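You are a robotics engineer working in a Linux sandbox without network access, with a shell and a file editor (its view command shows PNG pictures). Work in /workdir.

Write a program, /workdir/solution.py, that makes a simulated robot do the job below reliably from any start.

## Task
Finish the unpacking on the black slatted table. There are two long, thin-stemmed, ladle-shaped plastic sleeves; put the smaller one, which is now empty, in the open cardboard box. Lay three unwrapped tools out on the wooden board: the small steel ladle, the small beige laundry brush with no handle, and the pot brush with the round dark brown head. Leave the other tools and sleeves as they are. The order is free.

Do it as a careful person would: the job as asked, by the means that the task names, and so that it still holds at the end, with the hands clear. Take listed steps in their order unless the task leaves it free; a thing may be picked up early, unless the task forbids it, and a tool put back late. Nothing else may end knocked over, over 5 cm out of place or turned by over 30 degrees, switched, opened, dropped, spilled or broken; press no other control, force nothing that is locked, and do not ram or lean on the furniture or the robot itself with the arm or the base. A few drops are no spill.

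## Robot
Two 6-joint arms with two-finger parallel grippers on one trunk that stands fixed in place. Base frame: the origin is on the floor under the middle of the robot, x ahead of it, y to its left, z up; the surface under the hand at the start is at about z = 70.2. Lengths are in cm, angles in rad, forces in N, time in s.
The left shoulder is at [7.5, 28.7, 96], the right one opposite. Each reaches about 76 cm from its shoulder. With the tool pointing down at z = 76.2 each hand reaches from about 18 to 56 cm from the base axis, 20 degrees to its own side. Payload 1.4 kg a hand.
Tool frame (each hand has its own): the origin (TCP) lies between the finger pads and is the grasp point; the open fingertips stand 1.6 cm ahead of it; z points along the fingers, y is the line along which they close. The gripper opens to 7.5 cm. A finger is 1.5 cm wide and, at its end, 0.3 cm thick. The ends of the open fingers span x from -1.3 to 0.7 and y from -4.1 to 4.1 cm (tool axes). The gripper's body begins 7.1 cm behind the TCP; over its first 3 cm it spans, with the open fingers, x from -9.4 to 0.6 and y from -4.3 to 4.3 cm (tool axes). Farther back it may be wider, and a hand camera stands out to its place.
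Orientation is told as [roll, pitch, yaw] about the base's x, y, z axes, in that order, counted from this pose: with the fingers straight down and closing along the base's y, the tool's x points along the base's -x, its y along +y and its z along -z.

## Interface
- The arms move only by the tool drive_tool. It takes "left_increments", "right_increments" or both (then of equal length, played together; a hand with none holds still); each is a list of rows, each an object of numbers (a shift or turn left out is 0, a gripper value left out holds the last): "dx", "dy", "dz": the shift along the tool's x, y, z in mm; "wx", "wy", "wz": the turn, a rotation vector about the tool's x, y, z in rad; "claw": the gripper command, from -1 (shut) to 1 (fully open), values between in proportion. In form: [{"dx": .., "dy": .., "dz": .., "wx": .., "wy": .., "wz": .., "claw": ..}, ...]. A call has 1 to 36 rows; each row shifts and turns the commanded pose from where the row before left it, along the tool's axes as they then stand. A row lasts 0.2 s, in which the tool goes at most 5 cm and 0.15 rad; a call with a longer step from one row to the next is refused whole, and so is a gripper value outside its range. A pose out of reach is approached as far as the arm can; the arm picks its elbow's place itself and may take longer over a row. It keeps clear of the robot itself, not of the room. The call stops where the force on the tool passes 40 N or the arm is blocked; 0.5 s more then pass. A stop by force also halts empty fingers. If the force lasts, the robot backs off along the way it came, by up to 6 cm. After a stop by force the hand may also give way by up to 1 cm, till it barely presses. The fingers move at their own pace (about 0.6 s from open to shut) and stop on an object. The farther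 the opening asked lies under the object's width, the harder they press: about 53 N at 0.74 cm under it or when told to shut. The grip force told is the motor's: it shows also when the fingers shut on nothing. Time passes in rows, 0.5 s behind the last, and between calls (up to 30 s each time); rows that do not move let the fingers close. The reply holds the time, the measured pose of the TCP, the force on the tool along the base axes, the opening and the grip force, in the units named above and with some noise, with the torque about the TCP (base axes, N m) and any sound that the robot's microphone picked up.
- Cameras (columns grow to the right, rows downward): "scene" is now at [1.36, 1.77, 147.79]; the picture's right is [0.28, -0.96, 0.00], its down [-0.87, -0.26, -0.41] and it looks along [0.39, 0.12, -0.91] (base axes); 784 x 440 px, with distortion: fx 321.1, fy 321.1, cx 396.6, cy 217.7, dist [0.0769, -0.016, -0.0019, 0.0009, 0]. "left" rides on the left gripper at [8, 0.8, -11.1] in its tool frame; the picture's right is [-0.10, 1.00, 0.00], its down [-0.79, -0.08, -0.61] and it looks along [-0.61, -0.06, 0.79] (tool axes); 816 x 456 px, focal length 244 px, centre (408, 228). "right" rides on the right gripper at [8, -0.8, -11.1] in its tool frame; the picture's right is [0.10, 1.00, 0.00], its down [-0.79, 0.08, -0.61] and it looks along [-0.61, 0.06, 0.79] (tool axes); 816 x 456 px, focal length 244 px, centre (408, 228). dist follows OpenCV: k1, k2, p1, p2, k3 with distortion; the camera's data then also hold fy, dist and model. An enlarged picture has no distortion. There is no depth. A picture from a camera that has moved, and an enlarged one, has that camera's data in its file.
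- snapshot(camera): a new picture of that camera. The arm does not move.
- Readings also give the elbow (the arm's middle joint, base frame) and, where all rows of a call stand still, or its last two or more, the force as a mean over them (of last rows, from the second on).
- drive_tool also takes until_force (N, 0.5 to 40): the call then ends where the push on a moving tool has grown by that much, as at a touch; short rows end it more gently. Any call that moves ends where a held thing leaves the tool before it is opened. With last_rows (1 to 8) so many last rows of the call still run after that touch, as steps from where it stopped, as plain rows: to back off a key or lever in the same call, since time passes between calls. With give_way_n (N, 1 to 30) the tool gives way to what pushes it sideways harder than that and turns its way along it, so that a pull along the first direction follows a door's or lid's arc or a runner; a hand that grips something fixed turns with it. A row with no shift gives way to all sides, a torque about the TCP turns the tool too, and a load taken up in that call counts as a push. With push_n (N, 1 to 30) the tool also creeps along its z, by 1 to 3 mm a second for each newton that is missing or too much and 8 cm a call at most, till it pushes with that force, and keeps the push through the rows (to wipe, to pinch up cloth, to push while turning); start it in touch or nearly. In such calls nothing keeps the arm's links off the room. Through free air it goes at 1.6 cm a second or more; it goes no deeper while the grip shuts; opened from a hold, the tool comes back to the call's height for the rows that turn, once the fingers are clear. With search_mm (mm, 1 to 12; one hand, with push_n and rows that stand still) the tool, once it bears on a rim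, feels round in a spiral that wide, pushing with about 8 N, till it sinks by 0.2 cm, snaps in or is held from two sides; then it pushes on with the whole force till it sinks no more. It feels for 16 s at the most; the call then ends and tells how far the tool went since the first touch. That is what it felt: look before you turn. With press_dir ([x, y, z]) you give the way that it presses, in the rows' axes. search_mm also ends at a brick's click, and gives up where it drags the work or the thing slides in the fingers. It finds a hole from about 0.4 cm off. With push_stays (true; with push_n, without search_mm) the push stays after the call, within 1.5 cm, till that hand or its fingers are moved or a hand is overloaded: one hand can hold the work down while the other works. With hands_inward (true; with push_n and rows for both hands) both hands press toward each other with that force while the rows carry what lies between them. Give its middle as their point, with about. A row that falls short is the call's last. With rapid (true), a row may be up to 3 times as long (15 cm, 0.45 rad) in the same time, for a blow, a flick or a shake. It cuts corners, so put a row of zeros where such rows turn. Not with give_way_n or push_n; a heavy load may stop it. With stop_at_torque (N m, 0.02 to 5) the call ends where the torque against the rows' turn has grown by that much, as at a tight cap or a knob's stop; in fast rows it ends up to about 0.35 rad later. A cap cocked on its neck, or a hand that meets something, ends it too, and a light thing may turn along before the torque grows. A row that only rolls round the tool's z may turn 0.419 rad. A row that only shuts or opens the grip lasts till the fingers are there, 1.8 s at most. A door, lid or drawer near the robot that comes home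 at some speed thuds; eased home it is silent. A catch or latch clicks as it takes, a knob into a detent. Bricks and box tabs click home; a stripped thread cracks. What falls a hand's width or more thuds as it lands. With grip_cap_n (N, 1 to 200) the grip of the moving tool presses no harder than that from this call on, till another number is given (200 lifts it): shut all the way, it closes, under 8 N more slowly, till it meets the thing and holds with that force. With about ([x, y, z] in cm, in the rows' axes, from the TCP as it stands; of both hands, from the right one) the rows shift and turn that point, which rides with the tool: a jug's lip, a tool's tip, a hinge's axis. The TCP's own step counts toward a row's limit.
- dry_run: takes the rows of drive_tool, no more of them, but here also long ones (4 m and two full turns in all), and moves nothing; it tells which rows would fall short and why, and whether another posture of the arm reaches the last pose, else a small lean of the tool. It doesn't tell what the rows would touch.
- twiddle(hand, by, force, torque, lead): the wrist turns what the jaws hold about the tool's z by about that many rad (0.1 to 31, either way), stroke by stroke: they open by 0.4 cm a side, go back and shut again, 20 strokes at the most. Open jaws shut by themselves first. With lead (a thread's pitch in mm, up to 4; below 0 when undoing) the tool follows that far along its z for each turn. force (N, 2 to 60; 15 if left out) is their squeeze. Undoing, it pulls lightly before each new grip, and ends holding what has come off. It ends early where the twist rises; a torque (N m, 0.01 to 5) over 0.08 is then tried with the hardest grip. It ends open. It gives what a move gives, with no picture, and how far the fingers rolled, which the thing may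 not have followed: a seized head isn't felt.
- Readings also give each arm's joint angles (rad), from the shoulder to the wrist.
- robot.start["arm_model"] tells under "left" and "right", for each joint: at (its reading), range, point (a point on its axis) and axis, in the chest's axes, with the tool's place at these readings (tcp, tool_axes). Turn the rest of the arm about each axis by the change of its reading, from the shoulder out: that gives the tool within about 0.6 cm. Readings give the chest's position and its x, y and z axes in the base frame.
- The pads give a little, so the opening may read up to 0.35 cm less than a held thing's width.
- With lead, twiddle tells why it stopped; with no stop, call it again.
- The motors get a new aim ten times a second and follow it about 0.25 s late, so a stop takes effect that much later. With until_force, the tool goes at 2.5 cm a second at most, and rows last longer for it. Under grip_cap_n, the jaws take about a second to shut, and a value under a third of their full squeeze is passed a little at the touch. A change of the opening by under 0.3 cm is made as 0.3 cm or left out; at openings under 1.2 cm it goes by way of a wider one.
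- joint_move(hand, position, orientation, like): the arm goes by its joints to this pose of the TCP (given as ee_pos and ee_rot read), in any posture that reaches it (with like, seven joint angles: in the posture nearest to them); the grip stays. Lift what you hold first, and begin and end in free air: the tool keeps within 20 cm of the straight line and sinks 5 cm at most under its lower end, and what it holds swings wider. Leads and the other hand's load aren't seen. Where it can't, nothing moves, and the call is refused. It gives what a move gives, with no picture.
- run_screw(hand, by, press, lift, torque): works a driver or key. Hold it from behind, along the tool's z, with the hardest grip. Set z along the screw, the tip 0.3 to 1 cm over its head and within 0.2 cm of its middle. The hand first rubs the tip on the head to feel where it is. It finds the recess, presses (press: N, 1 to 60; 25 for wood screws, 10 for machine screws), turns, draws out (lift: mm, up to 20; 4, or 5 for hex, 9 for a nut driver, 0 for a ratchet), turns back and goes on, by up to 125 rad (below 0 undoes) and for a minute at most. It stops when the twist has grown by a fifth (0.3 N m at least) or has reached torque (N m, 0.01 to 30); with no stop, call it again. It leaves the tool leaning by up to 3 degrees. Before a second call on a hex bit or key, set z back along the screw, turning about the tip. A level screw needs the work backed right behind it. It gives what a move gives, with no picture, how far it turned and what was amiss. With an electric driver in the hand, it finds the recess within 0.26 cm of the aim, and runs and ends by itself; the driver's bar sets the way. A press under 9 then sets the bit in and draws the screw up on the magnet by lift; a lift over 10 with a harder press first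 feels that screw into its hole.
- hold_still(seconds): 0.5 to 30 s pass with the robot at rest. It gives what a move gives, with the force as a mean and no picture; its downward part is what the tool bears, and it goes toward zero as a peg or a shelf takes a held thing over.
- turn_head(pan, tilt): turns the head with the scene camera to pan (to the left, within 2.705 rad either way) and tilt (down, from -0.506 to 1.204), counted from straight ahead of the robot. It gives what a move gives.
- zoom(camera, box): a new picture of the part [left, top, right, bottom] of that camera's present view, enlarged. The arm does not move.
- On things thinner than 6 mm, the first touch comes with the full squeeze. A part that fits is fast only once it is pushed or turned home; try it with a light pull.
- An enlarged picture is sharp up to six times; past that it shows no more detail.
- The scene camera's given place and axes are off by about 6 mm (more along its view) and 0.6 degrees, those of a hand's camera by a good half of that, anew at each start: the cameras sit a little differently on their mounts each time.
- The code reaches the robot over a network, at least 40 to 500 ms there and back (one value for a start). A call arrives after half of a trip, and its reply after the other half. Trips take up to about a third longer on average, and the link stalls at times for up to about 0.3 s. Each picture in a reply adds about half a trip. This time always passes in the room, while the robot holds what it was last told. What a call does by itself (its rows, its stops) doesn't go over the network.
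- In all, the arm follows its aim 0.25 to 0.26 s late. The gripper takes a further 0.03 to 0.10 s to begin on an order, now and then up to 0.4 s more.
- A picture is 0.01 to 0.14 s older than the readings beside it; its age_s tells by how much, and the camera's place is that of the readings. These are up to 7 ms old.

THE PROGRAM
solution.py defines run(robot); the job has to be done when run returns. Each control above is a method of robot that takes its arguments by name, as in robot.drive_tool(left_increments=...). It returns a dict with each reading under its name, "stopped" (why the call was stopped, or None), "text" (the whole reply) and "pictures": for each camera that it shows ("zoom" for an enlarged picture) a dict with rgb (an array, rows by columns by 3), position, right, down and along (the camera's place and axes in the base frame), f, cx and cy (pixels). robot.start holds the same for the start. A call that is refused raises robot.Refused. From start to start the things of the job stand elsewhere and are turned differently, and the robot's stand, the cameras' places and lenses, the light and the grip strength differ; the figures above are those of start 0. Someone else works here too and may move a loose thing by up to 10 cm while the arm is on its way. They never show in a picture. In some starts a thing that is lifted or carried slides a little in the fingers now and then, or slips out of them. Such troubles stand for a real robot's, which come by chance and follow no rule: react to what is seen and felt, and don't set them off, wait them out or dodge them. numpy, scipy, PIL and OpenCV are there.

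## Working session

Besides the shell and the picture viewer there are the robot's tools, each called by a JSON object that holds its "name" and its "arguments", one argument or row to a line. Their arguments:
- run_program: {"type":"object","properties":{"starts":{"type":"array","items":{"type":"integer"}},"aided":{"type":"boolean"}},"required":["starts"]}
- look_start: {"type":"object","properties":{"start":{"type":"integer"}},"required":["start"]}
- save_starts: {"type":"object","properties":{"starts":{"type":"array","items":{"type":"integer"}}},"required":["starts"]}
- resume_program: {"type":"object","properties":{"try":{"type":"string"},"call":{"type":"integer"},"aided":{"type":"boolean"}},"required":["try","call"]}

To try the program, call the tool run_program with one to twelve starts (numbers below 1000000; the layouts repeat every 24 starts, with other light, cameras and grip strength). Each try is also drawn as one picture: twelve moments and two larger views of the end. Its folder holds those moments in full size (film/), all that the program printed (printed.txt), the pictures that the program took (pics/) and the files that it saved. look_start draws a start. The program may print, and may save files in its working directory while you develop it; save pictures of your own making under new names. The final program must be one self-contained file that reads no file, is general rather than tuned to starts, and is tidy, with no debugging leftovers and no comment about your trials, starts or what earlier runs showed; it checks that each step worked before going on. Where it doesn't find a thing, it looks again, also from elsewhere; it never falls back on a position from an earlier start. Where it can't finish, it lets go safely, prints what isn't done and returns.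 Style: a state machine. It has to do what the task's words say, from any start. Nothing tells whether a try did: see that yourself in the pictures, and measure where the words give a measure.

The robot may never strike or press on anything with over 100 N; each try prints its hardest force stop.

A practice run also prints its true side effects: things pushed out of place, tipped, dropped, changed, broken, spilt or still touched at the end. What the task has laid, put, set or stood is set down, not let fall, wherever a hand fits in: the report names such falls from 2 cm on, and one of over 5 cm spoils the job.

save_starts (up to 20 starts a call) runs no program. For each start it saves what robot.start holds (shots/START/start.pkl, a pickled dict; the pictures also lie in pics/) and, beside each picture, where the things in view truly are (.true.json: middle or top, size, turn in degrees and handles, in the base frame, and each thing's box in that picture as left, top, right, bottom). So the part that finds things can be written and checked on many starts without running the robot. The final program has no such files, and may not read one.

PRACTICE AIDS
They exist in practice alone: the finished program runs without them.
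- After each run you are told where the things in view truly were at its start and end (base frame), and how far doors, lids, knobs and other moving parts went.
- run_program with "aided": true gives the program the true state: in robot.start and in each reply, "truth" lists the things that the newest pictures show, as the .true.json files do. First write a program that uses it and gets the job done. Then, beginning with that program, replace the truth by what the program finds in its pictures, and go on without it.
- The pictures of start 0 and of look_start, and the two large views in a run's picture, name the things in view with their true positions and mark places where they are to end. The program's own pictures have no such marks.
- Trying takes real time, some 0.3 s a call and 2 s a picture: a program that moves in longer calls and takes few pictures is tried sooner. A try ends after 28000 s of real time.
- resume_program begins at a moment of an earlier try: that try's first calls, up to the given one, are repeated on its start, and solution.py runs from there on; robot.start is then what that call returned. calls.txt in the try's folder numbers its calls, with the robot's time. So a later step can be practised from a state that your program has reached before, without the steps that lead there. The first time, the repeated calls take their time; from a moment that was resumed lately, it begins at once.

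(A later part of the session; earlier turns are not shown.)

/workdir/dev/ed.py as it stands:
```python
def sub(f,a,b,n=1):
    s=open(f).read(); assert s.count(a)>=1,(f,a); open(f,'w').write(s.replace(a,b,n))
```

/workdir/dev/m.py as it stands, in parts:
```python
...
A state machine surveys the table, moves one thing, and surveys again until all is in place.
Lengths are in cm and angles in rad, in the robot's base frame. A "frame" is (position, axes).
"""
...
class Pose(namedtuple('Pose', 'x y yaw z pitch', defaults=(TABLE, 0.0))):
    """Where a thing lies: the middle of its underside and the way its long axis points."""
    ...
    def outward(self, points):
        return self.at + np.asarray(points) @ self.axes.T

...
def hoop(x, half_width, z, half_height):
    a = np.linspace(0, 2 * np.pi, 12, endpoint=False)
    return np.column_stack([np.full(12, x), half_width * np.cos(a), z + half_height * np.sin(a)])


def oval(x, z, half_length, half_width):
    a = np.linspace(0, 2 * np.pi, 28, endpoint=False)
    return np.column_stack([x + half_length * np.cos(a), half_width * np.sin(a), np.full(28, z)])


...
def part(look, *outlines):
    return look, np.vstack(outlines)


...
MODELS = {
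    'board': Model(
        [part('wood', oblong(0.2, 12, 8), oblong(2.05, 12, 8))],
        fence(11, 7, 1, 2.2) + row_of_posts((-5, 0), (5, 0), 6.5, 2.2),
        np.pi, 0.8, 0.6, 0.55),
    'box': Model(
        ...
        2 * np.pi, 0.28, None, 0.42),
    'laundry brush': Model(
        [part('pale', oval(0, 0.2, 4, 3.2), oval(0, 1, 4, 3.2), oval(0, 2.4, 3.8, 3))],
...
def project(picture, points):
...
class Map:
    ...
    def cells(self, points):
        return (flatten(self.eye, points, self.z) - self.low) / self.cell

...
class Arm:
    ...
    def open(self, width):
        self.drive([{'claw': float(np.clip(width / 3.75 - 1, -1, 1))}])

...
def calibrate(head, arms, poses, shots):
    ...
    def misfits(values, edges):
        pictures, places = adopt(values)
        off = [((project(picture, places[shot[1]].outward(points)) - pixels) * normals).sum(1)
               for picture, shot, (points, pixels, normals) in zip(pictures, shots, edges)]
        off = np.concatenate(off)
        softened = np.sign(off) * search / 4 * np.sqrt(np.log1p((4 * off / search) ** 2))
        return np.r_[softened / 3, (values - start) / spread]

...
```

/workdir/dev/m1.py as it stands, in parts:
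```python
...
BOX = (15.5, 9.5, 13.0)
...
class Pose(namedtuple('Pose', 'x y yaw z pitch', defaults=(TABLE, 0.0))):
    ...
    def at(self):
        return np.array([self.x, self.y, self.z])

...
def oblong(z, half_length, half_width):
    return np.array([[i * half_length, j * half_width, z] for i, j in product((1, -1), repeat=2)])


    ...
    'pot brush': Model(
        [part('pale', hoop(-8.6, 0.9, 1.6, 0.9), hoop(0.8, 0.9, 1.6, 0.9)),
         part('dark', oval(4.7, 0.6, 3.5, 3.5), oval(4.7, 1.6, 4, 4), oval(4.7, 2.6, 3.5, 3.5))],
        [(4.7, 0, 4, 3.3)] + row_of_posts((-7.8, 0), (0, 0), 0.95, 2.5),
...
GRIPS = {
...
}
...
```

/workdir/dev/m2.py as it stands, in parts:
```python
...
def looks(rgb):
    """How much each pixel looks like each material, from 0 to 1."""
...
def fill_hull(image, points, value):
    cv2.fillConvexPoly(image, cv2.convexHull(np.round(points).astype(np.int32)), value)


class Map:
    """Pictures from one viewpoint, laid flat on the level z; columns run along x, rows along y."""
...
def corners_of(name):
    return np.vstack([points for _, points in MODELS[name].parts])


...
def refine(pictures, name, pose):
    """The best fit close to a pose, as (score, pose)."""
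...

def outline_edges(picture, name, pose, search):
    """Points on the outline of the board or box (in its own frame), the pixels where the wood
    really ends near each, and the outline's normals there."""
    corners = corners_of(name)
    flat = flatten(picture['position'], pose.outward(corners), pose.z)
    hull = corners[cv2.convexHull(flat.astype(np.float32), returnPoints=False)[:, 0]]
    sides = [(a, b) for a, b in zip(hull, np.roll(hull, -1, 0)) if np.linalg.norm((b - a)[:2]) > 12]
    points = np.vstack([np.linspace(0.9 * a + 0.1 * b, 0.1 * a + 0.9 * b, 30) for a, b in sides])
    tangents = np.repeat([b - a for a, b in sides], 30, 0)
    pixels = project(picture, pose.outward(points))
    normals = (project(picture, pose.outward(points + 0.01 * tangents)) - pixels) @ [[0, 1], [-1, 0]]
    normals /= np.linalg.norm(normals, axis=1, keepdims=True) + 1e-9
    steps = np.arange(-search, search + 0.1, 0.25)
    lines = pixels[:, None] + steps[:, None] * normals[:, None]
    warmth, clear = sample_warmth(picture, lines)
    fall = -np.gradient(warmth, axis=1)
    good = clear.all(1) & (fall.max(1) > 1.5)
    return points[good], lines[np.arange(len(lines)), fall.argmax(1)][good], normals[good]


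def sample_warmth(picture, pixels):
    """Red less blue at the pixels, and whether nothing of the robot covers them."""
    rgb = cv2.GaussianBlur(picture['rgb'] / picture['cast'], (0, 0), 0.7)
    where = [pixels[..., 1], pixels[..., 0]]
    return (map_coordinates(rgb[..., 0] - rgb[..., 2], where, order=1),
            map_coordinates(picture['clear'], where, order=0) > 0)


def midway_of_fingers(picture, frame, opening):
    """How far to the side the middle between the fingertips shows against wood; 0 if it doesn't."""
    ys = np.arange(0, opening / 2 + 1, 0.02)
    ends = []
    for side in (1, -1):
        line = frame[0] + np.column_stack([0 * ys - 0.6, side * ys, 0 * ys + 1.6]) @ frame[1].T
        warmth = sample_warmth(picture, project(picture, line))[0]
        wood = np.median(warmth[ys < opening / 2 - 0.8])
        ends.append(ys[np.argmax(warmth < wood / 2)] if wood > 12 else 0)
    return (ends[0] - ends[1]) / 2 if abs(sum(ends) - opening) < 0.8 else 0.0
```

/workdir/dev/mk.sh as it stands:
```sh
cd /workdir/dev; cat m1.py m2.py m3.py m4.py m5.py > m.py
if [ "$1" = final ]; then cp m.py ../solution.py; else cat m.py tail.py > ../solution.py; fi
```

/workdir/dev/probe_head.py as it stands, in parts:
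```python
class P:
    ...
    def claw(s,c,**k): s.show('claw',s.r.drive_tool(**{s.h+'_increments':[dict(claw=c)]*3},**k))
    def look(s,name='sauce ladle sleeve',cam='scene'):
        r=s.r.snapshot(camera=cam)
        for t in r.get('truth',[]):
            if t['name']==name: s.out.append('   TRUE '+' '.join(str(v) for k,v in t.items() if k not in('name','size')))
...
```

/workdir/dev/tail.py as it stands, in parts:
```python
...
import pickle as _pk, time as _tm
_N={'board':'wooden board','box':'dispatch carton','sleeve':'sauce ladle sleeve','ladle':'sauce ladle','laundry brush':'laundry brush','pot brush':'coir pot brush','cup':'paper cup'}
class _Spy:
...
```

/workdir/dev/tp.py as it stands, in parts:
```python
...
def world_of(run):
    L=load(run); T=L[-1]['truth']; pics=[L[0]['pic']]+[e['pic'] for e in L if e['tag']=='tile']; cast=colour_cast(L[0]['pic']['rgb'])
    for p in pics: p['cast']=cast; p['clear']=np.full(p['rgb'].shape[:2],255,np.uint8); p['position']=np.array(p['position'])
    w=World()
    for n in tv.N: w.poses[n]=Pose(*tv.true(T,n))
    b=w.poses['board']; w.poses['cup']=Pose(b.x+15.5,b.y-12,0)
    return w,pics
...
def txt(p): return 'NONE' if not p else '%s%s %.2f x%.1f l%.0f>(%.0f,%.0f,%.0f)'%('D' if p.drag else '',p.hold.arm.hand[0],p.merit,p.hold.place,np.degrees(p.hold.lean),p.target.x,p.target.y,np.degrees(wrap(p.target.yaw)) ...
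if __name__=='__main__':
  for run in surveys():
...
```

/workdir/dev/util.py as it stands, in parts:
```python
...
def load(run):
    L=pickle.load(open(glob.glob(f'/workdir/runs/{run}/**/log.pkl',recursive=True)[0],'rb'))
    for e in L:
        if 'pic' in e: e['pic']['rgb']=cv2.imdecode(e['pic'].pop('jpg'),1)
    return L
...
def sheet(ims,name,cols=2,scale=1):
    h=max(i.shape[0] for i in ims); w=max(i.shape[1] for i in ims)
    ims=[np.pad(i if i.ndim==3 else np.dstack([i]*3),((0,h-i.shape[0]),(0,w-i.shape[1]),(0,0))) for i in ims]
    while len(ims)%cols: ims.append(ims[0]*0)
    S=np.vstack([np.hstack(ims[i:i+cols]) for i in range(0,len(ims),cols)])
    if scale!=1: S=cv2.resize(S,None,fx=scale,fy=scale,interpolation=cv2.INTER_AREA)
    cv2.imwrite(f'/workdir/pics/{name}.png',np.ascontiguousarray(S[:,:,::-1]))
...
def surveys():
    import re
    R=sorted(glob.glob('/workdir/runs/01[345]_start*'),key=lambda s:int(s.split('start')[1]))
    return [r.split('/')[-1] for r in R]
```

```bash
cd /workdir/runs/025_start0 && grep -v "head \(board\|box\|cup\|ladle\|laundry\)" log.txt | awk '/plan sleeve/{f=1} f' | cut -c1-170 | head -90
```

```text
 80 148.1   plan sleeve  right merit 0.44 place -2.0 head 0 lean 28 -> [35.2 19.0 76.0 70.8] cpu 0.1
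 80 148.1 APPROACH
 82 160.0 ALIGN
 83 161.0     settle [58.3 -3.0 78.2] off tool-xy/z [-0.08 0.03 -0.16] rot [-0.2 0.0 0.2]
 84 161.0   find#34 hand sleeve [0.73] [60.8 -2.3 4.0 70.2] err [0.7 1.2 0.5]
 86 163.6     settle [58.8 -2.4 75.6] off tool-xy/z [0.07 -0.02 -0.09] rot [0.2 -0.0 -0.3]
 87 163.6   find#35 hand sleeve [0.68] [60.9 -2.1 2.0 70.2] err [0.8 1.4 -1.5]
 89 165.7     settle [58.9 -2.1 75.6] off tool-xy/z [-0.04 -0.02 0.04] rot [0.2 -0.2 0.1]
 89 165.7 GRASP
 91 169.3     settle [58.9 -2.1 72.2] off tool-xy/z [-0.09 0.07 0.31] rot [0.3 0.0 0.1]
 93 171.0     settle [58.9 -2.1 72.2] off tool-xy/z [0.34 0.16 0.27] rot [-0.2 -0.5 0.2]
 94 173.9     shut 0.47
 94 173.9 CARRY
 96 186.8 SET_DOWN
 98 188.7     settle [34.9 17.9 90.4] off tool-xy/z [-1.95 0.54 -0.36] rot [0.0 -0.3 -0.4]
100 196.0     settle [34.9 17.9 75.4] off tool-xy/z [0.07 0.26 0.06] rot [-0.3 0.2 -0.4]
101 197.5     settle [34.9 17.9 73.3] off tool-xy/z [0.44 0.06 0.39] rot [0.1 -0.6 -0.3]
102 198.4     settle [34.9 17.9 73.3] off tool-xy/z [0.24 0.10 -0.13] rot [-0.0 -0.2 -0.1]
105 203.6 SURVEY
112 213.7   find#41 head sleeve [] [35.2 17.5 90.3 70.8] err [-2.9 0.1 15.0]
112 213.7   find#44 head pot brush [0.63] [79.2 28.3 15.0 73.1] err [1.1 1.1 -1.0]
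112 213.7 CHOOSE
112 213.7   plan pot brush  left merit 0.59 place -6.2 head 0 lean 54 -> [40.0 -11.0 0.0 70.2] cpu 3.3
112 213.7 APPROACH
114 228.1 ALIGN
115 229.1     settle [72.9 26.6 79.2] off tool-xy/z [0.05 0.07 -0.02] rot [0.1 0.2 0.0]
116 229.1   find#45 hand pot brush [0.34, 0.68] [75.8 25.5 15.0 73.1] err [-2.3 -1.7 -1.0]
116 229.1 CHOOSE
116 229.1   plan pot brush  left merit 1.43 place -3.5 head 0 lean 54 -> [40.0 -11.0 0.0 70.2] cpu 3.3
116 229.1 APPROACH
118 243.1 ALIGN
119 244.1     settle [72.0 24.5 80.0] off tool-xy/z [0.06 0.08 -0.01] rot [-0.0 -0.3 -0.1]
120 244.1   find#46 hand pot brush [0.67] [76.2 25.4 15.0 73.1] err [-1.9 -1.8 -1.0]
123 248.7     settle [72.4 24.4 77.4] off tool-xy/z [0.03 -0.05 -0.17] rot [0.0 -0.1 0.0]
124 248.7   find#47 hand pot brush [0.64] [75.9 25.4 15.0 73.1] err [-2.3 -1.8 -1.0]
126 252.3     settle [72.1 24.4 77.4] off tool-xy/z [0.04 0.01 -0.02] rot [-0.1 0.0 -0.1]
126 252.3 GRASP
128 255.2     settle [72.1 24.4 74.0] off tool-xy/z [0.40 -0.25 1.98] rot [0.3 -1.2 -0.5]
130 257.3     settle [72.1 24.4 74.0] off tool-xy/z [0.10 -0.09 1.15] rot [-0.0 -0.3 -0.3]
130 257.3 PRINT Interrupted in grasp: the fingers did not get down round the pot brush
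130 257.3 RECOVER
132 260.1 SURVEY
138 267.1   find#51 head sleeve [] [35.2 17.5 90.3 70.8] err [-2.9 0.1 15.0]
138 267.1   find#54 head pot brush [0.49, 0.63] [79.2 28.3 14.0 73.1] err [1.0 1.0 -2.0]
138 267.1 CHOOSE
138 267.1   plan pot brush  left merit 0.63 place -4.8 head 0 lean 54 -> [40.0 -11.0 0.0 70.2] cpu 3.2
138 267.1 APPROACH
140 295.9 ALIGN
141 296.9     settle [74.2 27.0 79.6] off tool-xy/z [-0.28 0.21 -0.76] rot [-0.3 0.6 0.3]
142 296.9   find#55 hand pot brush [0.26, 0.61] [76.1 25.6 15.0 73.1] err [-2.0 -1.6 -1.0]
142 296.9 CHOOSE
142 296.9   plan pot brush  left merit 1.41 place -3.5 head 0 lean 54 -> [40.0 -11.0 0.0 70.2] cpu 3.3
142 296.9 APPROACH
144 311.5 ALIGN
145 312.7     settle [72.3 24.6 80.0] off tool-xy/z [-0.01 0.10 -0.30] rot [0.1 0.0 -0.1]
146 312.7   find#56 hand pot brush [0.69] [76.1 25.4 15.0 73.1] err [-2.0 -1.8 -1.0]
149 317.3     settle [72.3 24.4 77.4] off tool-xy/z [-0.00 0.00 -0.54] rot [-0.0 0.0 -0.2]
150 317.3   find#57 hand pot brush [0.69] [75.6 25.4 15.0 73.1] err [-2.5 -1.8 -1.0]
153 321.3     settle [71.8 24.4 77.4] off tool-xy/z [-0.06 -0.03 -0.17] rot [-0.1 -0.0 0.0]
153 321.3 GRASP
155 324.2     settle [71.8 24.4 74.0] off tool-xy/z [0.44 -0.24 1.76] rot [0.2 -1.3 -0.5]
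157 326.2     settle [71.8 24.4 74.0] off tool-xy/z [0.01 0.07 0.90] rot [-0.1 0.4 -0.1]
158 328.4     shut 0.0
158 328.4 PRINT Interrupted in grasp: the fingers closed to 0.0 cm on the pot brush
158 328.4 RECOVER
160 331.4 SURVEY
166 338.5   find#61 head sleeve [] [35.2 17.5 90.3 70.8] err [-2.9 0.1 15.0]
166 338.5   find#64 head pot brush [0.47, 0.57] [79.3 28.5 14.0 73.1] err [1.2 1.1 0.0]
166 338.5 CHOOSE
166 338.5   plan pot brush  left merit 0.59 place -6.2 head 0 lean 54 -> [40.0 -11.0 0.0 70.2] cpu 3.3
166 338.5 APPROACH
168 366.5 ALIGN
169 367.3     settle [73.0 26.9 79.2] off tool-xy/z [0.16 0.06 0.46] rot [0.3 -0.5 -0.2]
170 367.3   find#65 hand pot brush [0.49] [77.8 26.0 6.0 73.1] err [-0.3 -1.4 -8.0]
173 373.2     settle [71.3 25.3 76.6] off tool-xy/z [-0.05 -0.13 -0.17] rot [0.2 0.1 0.1]
174 373.2   find#66 hand pot brush [0.65] [75.5 26.1 12.0 73.1] err [-2.5 -1.3 -2.0]
174 373.2 CHOOSE
174 373.2   plan pot brush  left merit 1.43 place -3.5 head 0 lean 54 -> [40.0 -11.0 0.0 70.2] cpu 3.3
174 373.2 APPROACH
176 380.1 ALIGN
177 381.1     settle [71.7 25.2 80.0] off tool-xy/z [-0.17 0.08 -0.33] rot [-0.4 0.4 0.1]
178 381.1   find#67 hand pot brush [0.6] [75.9 25.7 12.0 73.1] err [-2.2 -1.6 -2.0]
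181 385.4     settle [72.0 24.9 77.4] off tool-xy/z [0.09 -0.18 -0.03] rot [0.1 -0.2 0.1]
182 385.4   find#68 hand pot brush [0.59] [75.1 25.6 14.0 73.1] err [-2.9 -1.8 0.0]
185 389.8     settle [71.3 24.6 77.4] off tool-xy/z [0.10 -0.15 0.30] rot [0.2 -0.4 -0.2]
186 389.8   find#69 hand pot brush [0.67] [75.7 25.6 11.0 73.1] err [-2.3 -1.8 -3.0]
189 394.3     settle [71.9 24.8 77.4] off tool-xy/z [0.24 -0.02 0.84] rot [0.0 -0.8 0.0]
189 394.3 GRASP
191 398.1     settle [71.9 24.8 74.0] off tool-xy/z [0.01 0.00 0.04] rot [-0.1 0.3 0.3]
191 398.1     settle [71.9 24.8 74.0] off tool-xy/z [0.01 0.00 0.04] rot [-0.1 0.3 0.3]
```

```bash
cd /workdir/dev && cat > t2.py <<'EOF'
from tp import *
from util import sheet
ims=[]
for run in surveys():
    if run.split('start')[1] not in('17','22','23','10'): continue
    w,pics=world_of(run); b=refine(pics,'box',w.poses['box'])[1]
    v=Map(pics,b.at[:2]-20,b.at[:2]+20,83.2,.13); ims.append(np.uint8(np.clip(v.rgb,0,255)))
sheet(ims,'a',4)
EOF
python t2.py
```

```text
(no output)
```

View /workdir/pics/a.png

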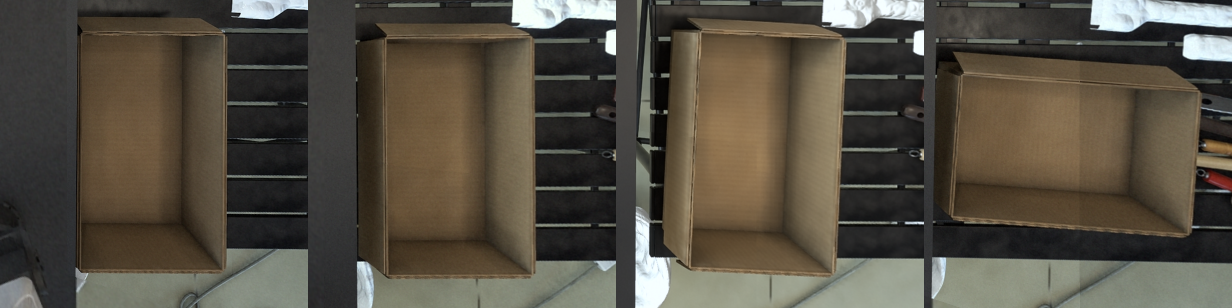

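```bash
cd /workdir/dev && cat > fv.py <<'EOF'
import sys,pickle,glob,cv2,numpy as np
from util import sheet
from m import *
N={'board':'wooden board','box':'dispatch carton','sleeve':'sauce ladle sleeve','ladle':'sauce ladle','laundry brush':'laundry brush','pot brush':'coir pot brush','cup':'paper cup'}
def recs(run):
    P,I=pickle.load(open(glob.glob('/workdir/runs/%s*/finds.pkl'%run)[0],'rb'))
    def pic(p):
        if 'rgb' not in p: p['rgb']=cv2.imdecode(I[p['id']][0],1); p['clear']=cv2.imdecode(I[p['id']][1],0)
        return p
    return P,pic
def draw(p,name,pose,im=None,col=(0,255,0),s=1):
    im=cv2.resize(p['rgb'],None,fx=s,fy=s,interpolation=cv2.INTER_CUBIC) if im is None else im
    for _,pts in MODELS[name].parts:
        q=(project(p,Pose(*pose).outward(pts))+.5)*s-.5; q=q[(abs(q)<5000).all(1)]
        if len(q)>2: cv2.polylines(im,[cv2.convexHull(np.round(q).astype(np.int32))],True,col,1)
    return im
if __name__=='__main__':
    ims=[]
    for a in sys.argv[1:]:
        if '_' in a: P,pic=recs(a); continue
        r=P[int(a)]; pose=r['found'] or r['last']; name=r['name']
        if r['pics'][0]['position'][2]<135:
            p=pic(r['pics'][0]); im=np.uint8(255*(p['rgb']/255)**.7)
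            if r['last']: draw(p,name,r['last'],im,(255,0,0))
            if r['found']: draw(p,name,r['found'],im)
            cs,_=cv2.findContours(255-p['clear'],0,2); cv2.drawContours(im,cs,-1,(0,200,255),1); im=im[:400,158:658].copy()
        else:
            ps=[pic(p) for p in r['pics']]; c=Pose(*pose); h=20 if name in('box','board') else 15
            v=Map(ps,c.at[:2]-[h*1.25,h],c.at[:2]+[h*1.25,h],c.z+1.5,h/200); im=np.uint8(255*(np.clip(v.rgb,0,255)/255)**.7)
            for ps_,col in((r['last'],(255,0,0)),(r['found'],(0,255,0))):
                if ps_:
                    for _,pts in MODELS[name].parts: cv2.polylines(im,[cv2.convexHull(np.round(v.cells(Pose(*ps_).outward(pts))).astype(np.int32))],True,col,1)
        cv2.putText(im,a,(2,16),0,.6,(255,255,0)); ims.append(im)
    sheet(ims,'a',min(3,len(ims)))
EOF
python fv.py 025_start0 45 47 57 44 35 24
```

```text
(no output)
```

View /workdir/pics/a.png

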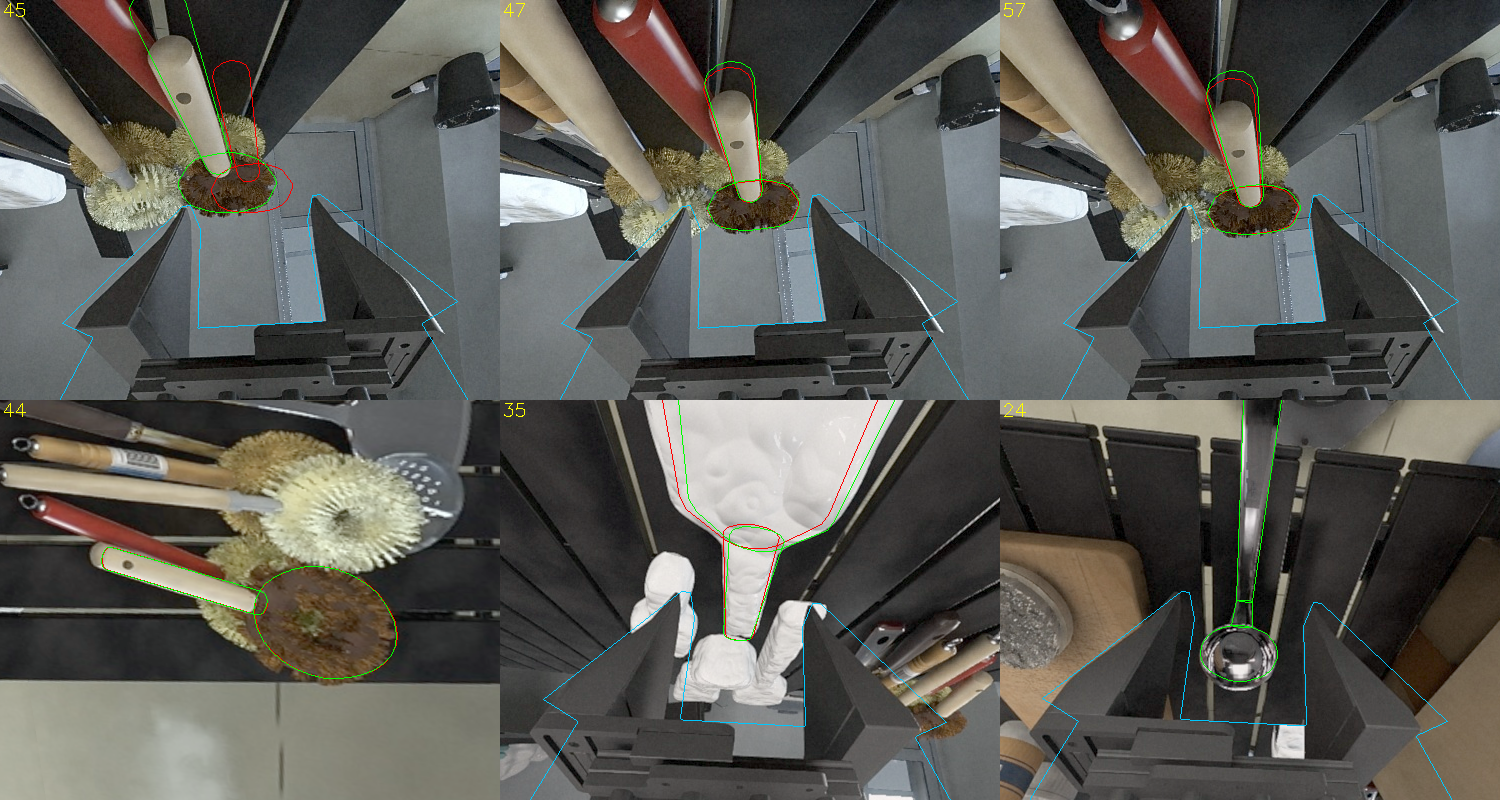

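```bash
cd /workdir/dev && python - <<'EOF'
s=open('m2.py').read()
a=s.index('def outline_edges('); b=s.index('def midway_of_fingers')
new='''def sample(image, pixels):
    return map_coordinates(image, [pixels[..., 1], pixels[..., 0]], order=1)


def warmth(picture):
    rgb = cv2.GaussianBlur(picture['rgb'] / picture['cast'], (0, 0), 0.7)
    return (rgb[..., 0] - rgb[..., 2]) / 60


def outline_edges(picture, name, pose, search):
    """Points on a thing's outline (in its own frame), the pixels within `search` of each where it
    really ends, and the outline's normals there."""
    found = []
    for look, corners in MODELS[name].parts:
        outline = project(picture, pose.outward(corners)).astype(np.float32)
        order = cv2.convexHull(outline, returnPoints=False)[:, 0]
        order = np.r_[order, order[0]]
        along = np.r_[0, np.cumsum(np.linalg.norm(np.diff(outline[order], axis=0), axis=1))]
        points = np.column_stack([np.interp(np.linspace(0, along[-1], 120, endpoint=False), along, column)
                                  for column in corners[order].T])
        pixels = project(picture, pose.outward(points))
        normals = (np.roll(pixels, -1, 0) - np.roll(pixels, 1, 0)) @ [[0, -1], [1, 0]]
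        normals /= np.linalg.norm(normals, axis=1, keepdims=True) + 1e-9
        lines = pixels[:, None] + np.arange(-search, search + 0.1, 0.25)[:, None] * normals[:, None]
        image = warmth(picture) if look == 'wood' else cv2.GaussianBlur(
            looks(cv2.blur(picture['rgb'] / picture['cast'], (3, 3)))[look], (0, 0), 0.8)
        fall = -np.gradient(sample(image, lines), axis=1)
        good = sample(picture['clear'], lines).all(1) & (fall.max(1) > 0.02)
        found.append((points[good], lines[np.arange(len(lines)), fall.argmax(1)][good], normals[good]))
    return [np.vstack(column) for column in zip(*found)]


def edge_misfits(picture, pose, edges, search):
    """How far the outline lies from the edges found, with strays counting for little."""
    points, pixels, normals = edges
    off = ((project(picture, pose.outward(points)) - pixels) * normals).sum(1)
    return np.sign(off) * search / 12 * np.sqrt(np.log1p((4 * off / search) ** 2))


def fit_in_space(picture, name, pose, expected):
    """Fit a thing's height and tilt as well as its place, to one picture from close by."""
    spread = np.array([2, 2, 0.1, 0.8, 0.06])
    for search in (24, 16, 16, 10, 10, 6, 4):
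        edges = outline_edges(picture, name, pose, search)
        pose = Pose(*least_squares(lambda values: np.r_[edge_misfits(picture, Pose(*values), edges, search),
                                                        (values - expected) / spread], pose, x_scale=spread).x)
    return pose


'''
s=s[:a]+new+s[b:]
s=s.replace("""        warmth = sample_warmth(picture, project(picture, line))[0]
        wood = np.median(warmth[ys < opening / 2 - 0.8])
        ends.append(ys[np.argmax(warmth < wood / 2)] if wood > 12 else 0)""","""        profile = sample(warmth(picture), project(picture, line))
        wood = np.median(profile[ys < opening / 2 - 0.8])
        ends.append(ys[np.argmax(profile < wood / 2)] if wood > 0.2 else 0)""")
open('m2.py','w').write(s)
from ed import sub
sub('m3.py',"""        off = [((project(picture, places[shot[1]].outward(points)) - pixels) * normals).sum(1)
               for picture, shot, (points, pixels, normals) in zip(pictures, shots, edges)]
        off = np.concatenate(off)
        softened = np.sign(off) * search / 4 * np.sqrt(np.log1p((4 * off / search) ** 2))
        return np.r_[softened / 3, (values - start) / spread]""","""        off = [edge_misfits(picture, places[shot[1]], own, search) for picture, shot, own in zip(pictures, shots, edges)]
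        return np.concatenate(off + [(values - start) / spread])""")
EOF
sh mk.sh; cat > t3.py <<'EOF'
from fv import *
import m
np.set_printoptions(precision=2,suppress=True,linewidth=160)
P,pic=recs('025_start0'); ids=[45,46,47,55,56,57]; pics=[pic(P[i]['pics'][0]) for i in ids]
print(P[45]['truth']['coir pot brush'])
def model(v):
    return [part('pale',hoop(v[0],v[1],v[2],v[1]),hoop(v[0]-.25,v[1]*.7,v[2],v[1]*.7),hoop(0.8,v[3],v[4],v[3])),part('dark',oval(4.7,v[5],v[6],v[6]),oval(4.7,1.6,4,4),oval(4.7,v[7],v[8],v[8]))]
v0=np.array([-8.4,.9,1.6,.9,1.6,.6,3.5,2.6,3.5]); sv=np.array([.3,.1,.7,.1,.7,.4,.4,.4,.4])
pose=np.array(P[47]['found']); ex=pose.copy(); sp=np.array([3,3,.1,1.5,.02]); x=np.r_[pose,v0]; x0=x.copy(); S=np.r_[sp,sv]
def setm(v): MODELS['pot brush']=MODELS['pot brush']._replace(parts=model(v))
def res(x,E,base,s):
    new=np.vstack([p for _,p in model(x[5:])]); out=[]
    for p,(pts,px,nr,W) in zip(pics,E): out.append(edge_misfits(p,Pose(*x[:5]),(pts+W@(new-base),px,nr),s))
    return np.concatenate(out+[(x-x0)/S])
for s in(30,30,24,16,16,10,10,6,6,4,4):
    setm(x[5:]); base=corners_of('pot brush'); E=[]
    for p in pics:
        pts,px,nr=outline_edges(p,'pot brush',Pose(*x[:5]),s); d=cdist(pts,base); W=1/(d+.01)**4; W/=W.sum(1,keepdims=True); E.append((pts,px,nr,W))
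    x=least_squares(res,x,args=(E,base,s),x_scale=S).x
print(x)
setm(x[5:]); ims=[]
for p in pics:
    im=draw(p,'pot brush',x[:5],s=2)[:560,560:1060].copy(); e=outline_edges(p,'pot brush',Pose(*x[:5]),4)[1]
    for q in e: cv2.circle(im,(int(q[0]*2-559),int(q[1]*2+1)),1,(255,0,255),-1)
    ims.append(im)
sheet(ims[:3],'a',3)
EOF
python t3.py
```

```text
{'name': 'coir pot brush', 'centre': [77.7, 27.1, 74.6], 'size': [17.5, 8.0, 3.3], 'yaw': 16.0, 'tilt': 17, 'foot_top_z': [70.4, 78.8]}
[77.61 25.78  0.28 72.27  0.3  -8.08  0.95  2.43  0.87  2.37  0.53  3.26  3.26  3.83]
```

View /workdir/pics/a.png

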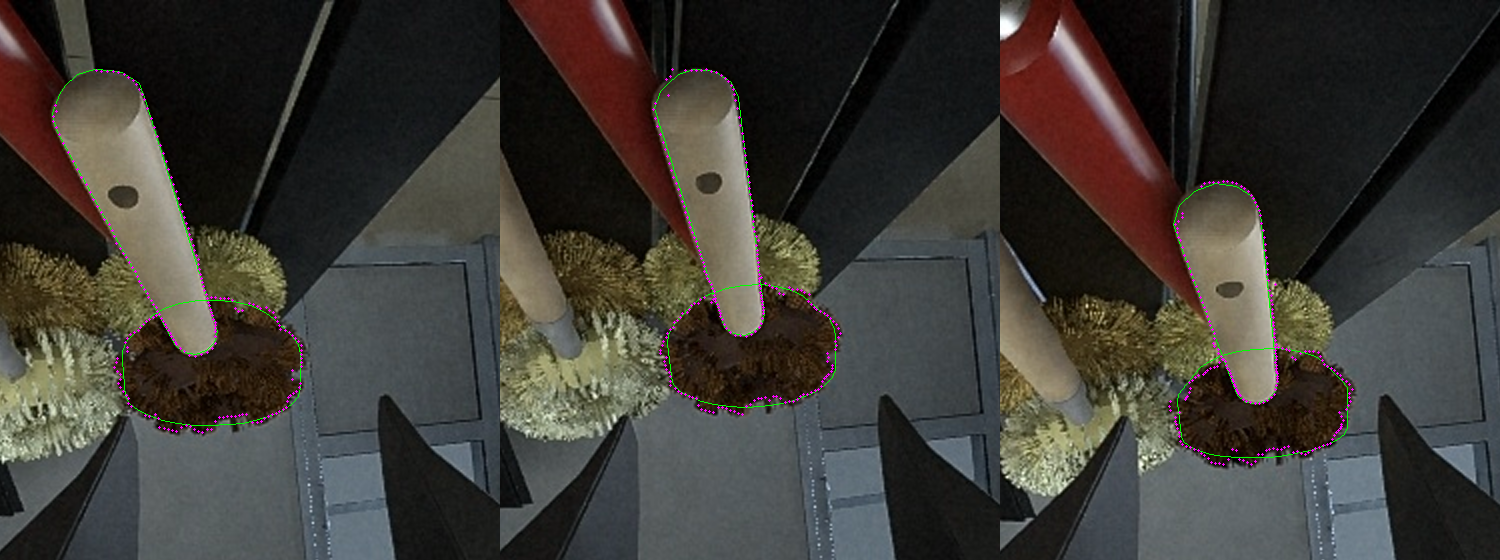

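```bash
cd /workdir/dev && python - <<'EOF'
from ed import sub
sub('m1.py',"""        [part('pale', hoop(-8.6, 0.9, 1.6, 0.9), hoop(0.8, 0.9, 1.6, 0.9)),
         part('dark', oval(4.7, 0.6, 3.5, 3.5), oval(4.7, 1.6, 4, 4), oval(4.7, 2.6, 3.5, 3.5))],""","""        [part('pale', hoop(-8.75, 0.65, 1.6, 0.65), hoop(-8.5, 0.93, 1.6, 0.93), hoop(0.6, 0.88, 1.6, 0.88)),
         part('dark', *(oval(4.6, z, r, r) for z, r in ((0, 3), (0.8, 3.9), (2.3, 3.9), (3, 3))))],""")
EOF
sh mk.sh; cat > t3.py <<'EOF'
from fv import *
import time
np.set_printoptions(precision=2,suppress=True,linewidth=160)
P,pic=recs(sys.argv[1]); ims=[]
for i,r in enumerate(P):
    if r['name'] in sys.argv[2:] and r['pics'][0]['position'][2]<135 and r['found']:
        p=pic(r['pics'][0]); n=r['name']; t=time.time(); f=Pose(*r['found']); g=fit_in_space(p,n,f,f); T=r['truth'][N[n]]
        print(i,n,np.array(f),np.array(g),'grip',g.outward([GRIPS[n].places[0],0,1.6]),'T',T['centre'],T.get('yaw'),'%.1fs'%(time.time()-t))
        ims.append(draw(p,n,g,draw(p,n,f,col=(255,0,0)))[:300,258:558])
sheet(ims,'a',5)
EOF
python t3.py 025_start0 'pot brush' 'laundry brush'
```

```text
12 laundry brush [ 61.86 -27.11   0.61  70.2    0.  ] [ 61.33 -27.29   0.49  70.97  -0.03] grip [ 61.37 -27.26  72.57] T [61.0, -27.5, 71.4] -155.0 0.2s
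13 laundry brush [ 62.26 -27.11   0.56  70.2    0.  ] [ 61.54 -27.47   0.5   70.94  -0.02] grip [ 61.57 -27.46  72.54] T [61.0, -27.5, 71.4] -155.0 0.2s
45 pot brush [75.83 25.55  0.26 73.1   0.3 ] [77.42 25.78  0.26 73.1   0.26] grip [73.76 24.79 73.76] T [77.7, 27.1, 74.6] 16.0 0.4s
46 pot brush [76.23 25.45  0.26 73.1   0.3 ] [77.25 25.68  0.27 73.12  0.25] grip [73.61 24.67 73.81] T [77.7, 27.1, 74.6] 16.0 0.3s
47 pot brush [75.88 25.45  0.26 73.1   0.3 ] [77.28 25.73  0.27 73.07  0.26] grip [73.62 24.71 73.7 ] T [77.7, 27.1, 74.6] 16.0 0.3s
55 pot brush [76.13 25.6   0.26 73.1   0.3 ] [76.83 25.7   0.27 73.11  0.29] grip [73.16 24.67 73.65] T [77.7, 27.1, 74.6] 16.0 0.3s
56 pot brush [76.13 25.4   0.26 73.1   0.3 ] [77.3  25.66  0.27 73.13  0.25] grip [73.65 24.65 73.8 ] T [77.7, 27.1, 74.6] 16.0 0.3s
57 pot brush [75.63 25.4   0.26 73.1   0.3 ] [77.31 25.72  0.27 73.04  0.27] grip [73.66 24.7  73.67] T [77.7, 27.1, 74.6] 16.0 0.3s
65 pot brush [77.78 25.95  0.11 73.1   0.3 ] [76.9  25.79  0.24 72.93  0.37] grip [73.17 24.88 73.15] T [77.6, 27.2, 74.4] 14.0 0.3s
66 pot brush [75.53 26.05  0.21 73.1   0.3 ] [77.04 26.19  0.24 72.76  0.34] grip [73.31 25.29 73.11] T [77.6, 27.2, 74.4] 14.0 0.3s
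67 pot brush [75.88 25.7   0.21 73.1   0.3 ] [77.21 25.88  0.24 73.02  0.34] grip [73.49 24.95 73.37] T [77.6, 27.2, 74.4] 14.0 0.3s
68 pot brush [75.13 25.55  0.25 73.1   0.3 ] [77.11 25.9   0.25 72.88  0.34] grip [73.39 24.97 73.21] T [77.6, 27.2, 74.4] 14.0 0.3s
69 pot brush [75.73 25.55  0.19 73.1   0.3 ] [77.09 25.81  0.24 72.99  0.34] grip [73.37 24.88 73.31] T [77.6, 27.2, 74.4] 14.0 0.4s
```

```bash
cd /workdir/dev && cat > t2.py <<'EOF'
from tp import *
from fv import recs
from util import sheet
def stats(pics,box):
    rim=box.outward(oblong(BOX[2],BOX[0]-.5,BOX[1]-.5)); v=Map(pics,rim[:,:2].min(0),rim[:,:2].max(0),rim[0,2],.3)
    mo=np.zeros_like(v.seen); fill_hull(mo,v.cells(rim),1.); c=v.rgb[(mo*v.seen)>0]; val=c.mean(1); warm=(c[:,0]-c[:,2])/(c[:,0]+c[:,2]+6)
    return 'med %.0f '%np.median(val)+' '.join('%.0f'%(((warm<w)&(val>np.median(val)*k)).sum()*.09) for w,k in((.12,1),(.08,1),(.05,1),(.12,1.3),(.08,1.3),(.08,1.6)))
for run in surveys():
    k=run.split('start')[1]
    if k in('17','22','23','10','18'): w,pics=world_of(run); print(k,stats(pics,refine(pics,'box',w.poses['box'])[1]))
P,pic=recs('025_start0'); r=P[41]; print('full',stats([pic(p) for p in r['pics']],Pose(*r['poses']['box'])))
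EOF
python t2.py
```

```text
10 med 71 1 0 0 0 0 0
17 med 81 0 0 0 0 0 0
18 med 86 0 0 0 0 0 0
22 med 100 0 0 0 0 0 0
23 med 85 0 0 0 0 0 0
full med 69 64 62 61 64 62 62
```

```bash
cd /workdir/dev && wc -l m1.py m2.py m3.py m4.py m5.py tail.py && cat mk.sh && cat m1.py
```

```text
  190 m1.py
  254 m2.py
  250 m3.py
  324 m4.py
  306 m5.py
   71 tail.py
 1395 total
cd /workdir/dev; cat m1.py m2.py m3.py m4.py m5.py > m.py
if [ "$1" = final ]; then cp m.py ../solution.py; else cat m.py tail.py > ../solution.py; fi
"""Finish the unpacking: the small sleeve goes in the box, three tools go on the board.

A state machine surveys the table, moves one thing, and surveys again until all is in place.
Lengths are in cm and angles in rad, in the robot's base frame. A "frame" is (position, axes).
"""
from collections import Counter, namedtuple
from itertools import islice, product

import cv2
import numpy as np
from scipy.ndimage import map_coordinates
from scipy.optimize import least_squares
from scipy.spatial.distance import cdist
from scipy.spatial.transform import Rotation

# ------------------------------------------------------------------ geometry

TABLE = 70.2
BOARD = (12.0, 8.0, 2.2)      # half length, half width, height
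BOX = (15.5, 9.5, 13.0)
BOARD_TOP, BOX_FLOOR = TABLE + BOARD[2], TABLE + 0.6
PLATE = (16.0, 42.0, 86.5)    # the plate that carries the arms: front edge, half width, top
UP = np.array([0.0, 0.0, 1.0])
FINGERS_DOWN = np.diag([-1.0, 1.0, -1.0])


def wrap(angle, period=2 * np.pi):
    return (angle + period / 2) % period - period / 2


def ramp(value, zero, one):
    return np.clip((value - zero) / (one - zero), 0, 1)


def turn(vector):
    return cv2.Rodrigues(np.asarray(vector, float))[0]


def turn_between(axes, goal):
    """The rotation vector, along `axes`, that turns them into `goal`."""
    return Rotation.from_matrix(axes.T @ goal).as_rotvec()


def level(yaw):
    return np.array([np.cos(yaw), np.sin(yaw), 0.0])


def attitude(yaw, pitch):
    return turn([0, 0, yaw]) @ turn([0, -pitch, 0])


def tool_axes(heading, lean):
    """Fingers that close level and lean from straight down toward the heading."""
    return attitude(heading, lean) @ FINGERS_DOWN


def moved(frame, shift):
    return frame[0] + shift, frame[1]


class Pose(namedtuple('Pose', 'x y yaw z pitch', defaults=(TABLE, 0.0))):
    """Where a thing lies: the middle of its underside and the way its long axis points."""

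    @property
    def at(self):
        return np.array([self.x, self.y, self.z])

    @property
    def axes(self):
        return attitude(self.yaw, self.pitch)

    def outward(self, points):
        return self.at + np.asarray(points) @ self.axes.T

    def inward(self, points):
        return (np.asarray(points) - self.at) @ self.axes

    def distance(self, other):
        return np.hypot(self.x - other.x, self.y - other.y)


def ride(frame, old, new):
    """Where a frame gets to if it stays fixed to a thing that goes from one pose to another."""
    return new.outward(old.inward(frame[0])), new.axes @ old.axes.T @ frame[1]


# ------------------------------------------------------------------ the things

def hoop(x, half_width, z, half_height):
    a = np.linspace(0, 2 * np.pi, 12, endpoint=False)
    return np.column_stack([np.full(12, x), half_width * np.cos(a), z + half_height * np.sin(a)])


def oval(x, z, half_length, half_width):
    a = np.linspace(0, 2 * np.pi, 28, endpoint=False)
    return np.column_stack([x + half_length * np.cos(a), half_width * np.sin(a), np.full(28, z)])


def oblong(z, half_length, half_width):
    return np.array([[i * half_length, j * half_width, z] for i, j in product((1, -1), repeat=2)])


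def part(look, *outlines):
    return look, np.vstack(outlines)


def row_of_posts(start, end, radius, top):
    count = int(np.hypot(*np.subtract(end, start)) / 1.2) + 2
    return [(x, y, radius, top) for x, y in np.linspace(start, end, count)]


def fence(half_length, half_width, radius, top):
    corners = oblong(0, half_length, half_width)[[0, 1, 3, 2, 0], :2]
    return sum((row_of_posts(a, b, radius, top) for a, b in zip(corners, corners[1:])), [])


# parts: convex pieces and how each looks; posts: the bulk as upright cylinders (x, y, radius, top);
# period: the turn after which it looks the same; cell: map resolution to search at;
# fill: how strongly its inside shows its look; sure: the least score of a real sighting.
Model = namedtuple('Model', 'parts posts period cell fill sure')
MODELS = {
    'board': Model(
        [part('wood', oblong(0.2, 12, 8), oblong(2.05, 12, 8))],
        fence(11, 7, 1, 2.2) + row_of_posts((-5, 0), (5, 0), 6.5, 2.2),
        np.pi, 0.8, 0.6, 0.55),
    'box': Model(
        [part('wood', oblong(0, 15.3, 9.3), oblong(13, 15.5, 9.5),
              oblong(4.2, 17.4, 9.3), oblong(4.2, 15.3, 11.35))],
        fence(15.3, 9.3, 0.4, 13) + fence(16, 10, 0.5, 10.5) + fence(16.8, 10.8, 0.6, 7),
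        np.pi, 0.8, 0.7, 0.55),
    'cup': Model(
        [part('pale', oval(0, 11.2, 4.5, 4.5)),
         part('any', oval(0, 0, 3.1, 3.1), oval(0, 11.2, 4.5, 4.5))],
        [(0, 0, 4.5, 11.2)],
        0.1, 0.4, 0.8, 0.55),
    'sleeve': Model(
        [part('white', hoop(-11.4, 3.5, 1, 1), hoop(-6.3, 3.5, 1.5, 1.5), hoop(-3.8, 1.7, 0.9, 0.9)),
         part('white', hoop(-3.8, 1.6, 0.8, 0.8), hoop(11.2, 1.6, 0.7, 0.7))],
        [(-7.7, 0, 3.8, 3.3)] + row_of_posts((-4, 0), (9.7, 0), 1.6, 1.6)
        + [(-10.4, y, 1, 3.3) for y in (-2.6, 2.6)],
        2 * np.pi, 0.4, 0.8, 0.6),
    'ladle': Model(
        [part('rings', oval(7.8, 2.4, 3.05, 3.05)),
         part('lines', hoop(5, 0.75, 2.2, 0.1), hoop(3, 0.55, 1.9, 0.1)),
         part('lines', hoop(3, 0.55, 1.9, 0.1), hoop(-9.3, 1, 0.3, 0.1), hoop(-10.8, 0.4, 0.15, 0.1))],
        [(7.8, 0, 3.05, 2.8)] + row_of_posts((4, 0), (-3, 0), 0.7, 2.2) + row_of_posts((-4, 0), (-9.9, 0), 1, 1.3),
        2 * np.pi, 0.28, None, 0.42),
    'laundry brush': Model(
        [part('pale', oval(0, 0.2, 4, 3.2), oval(0, 1, 4, 3.2), oval(0, 2.4, 3.8, 3))],
        [(x, 0, 3.15, 2.4) for x in (-0.9, 0.9)],
        np.pi, 0.4, 0.6, 0.63),
    'pot brush': Model(
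        [part('pale', hoop(-8.75, 0.65, 1.6, 0.65), hoop(-8.5, 0.93, 1.6, 0.93), hoop(0.6, 0.88, 1.6, 0.88)),
         part('dark', *(oval(4.6, z, r, r) for z, r in ((0, 3), (0.8, 3.9), (2.3, 3.9), (3, 3))))],
        [(4.7, 0, 4, 3.3)] + row_of_posts((-7.8, 0), (0, 0), 0.95, 2.5),
        2 * np.pi, 0.4, 0.6, 0.45),
}

# places: where along it the fingers may close, best first; height: of the TCP over its underside;
# skews: by how much the fingers may be off square; opening and release: finger gaps to take it and to
# let it go; force: the squeeze; widths: the gaps at which it is held; droop: how far its ends may hang.
Grip = namedtuple('Grip', 'places height skews opening release force widths droop')
GRIPS = {
    'laundry brush': Grip((0,), 2.2, (0, -0.2, 0.2), 7.5, 7.5, 25, (5.6, 7.1), 1),
    'ladle': Grip((2.2, 0.5), 2.1, (0,), 4.5, 2.7, 30, (0.6, 2.5), 1.5),
    'sleeve': Grip((-2, -0.8), 2.0, (0,), 4.6, 4.6, 3, (0.06, 3.6), 5),
    'pot brush': Grip((-3.5, -4.8, -6.2), 2.0, (0,), 3.9, 2.9, 40, (1.3, 2.5), 2),
}
TOOLS = ('laundry brush', 'ladle', 'pot brush')
PROPPED = dict(z=TABLE + 2.9, pitch=0.3)    # the pot brush with its head on another brush


def posts_of(name, pose):
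    """A thing's bulk in the base frame, as rows of x, y, radius, top."""
    posts = np.array(MODELS[name].posts, float)
    tops = pose.outward(posts[:, [0, 1, 3]])
    return np.column_stack([tops[:, :2], posts[:, 2], tops[:, 2]])


def inset(name, pose, holder, size):
    """How far a thing stays inside the outline of the board or box; below zero it sticks out."""
    posts = posts_of(name, pose)
    inside = np.subtract(size[:2], abs(holder.inward(posts[:, [0, 1, 3]])[:, :2]))
    return (inside.min(1) - posts[:, 2]).min()


def gap(posts, others):
    return (cdist(posts[:, :2], others[:, :2]) - posts[:, 2:3] - others[:, 2]).min()
```

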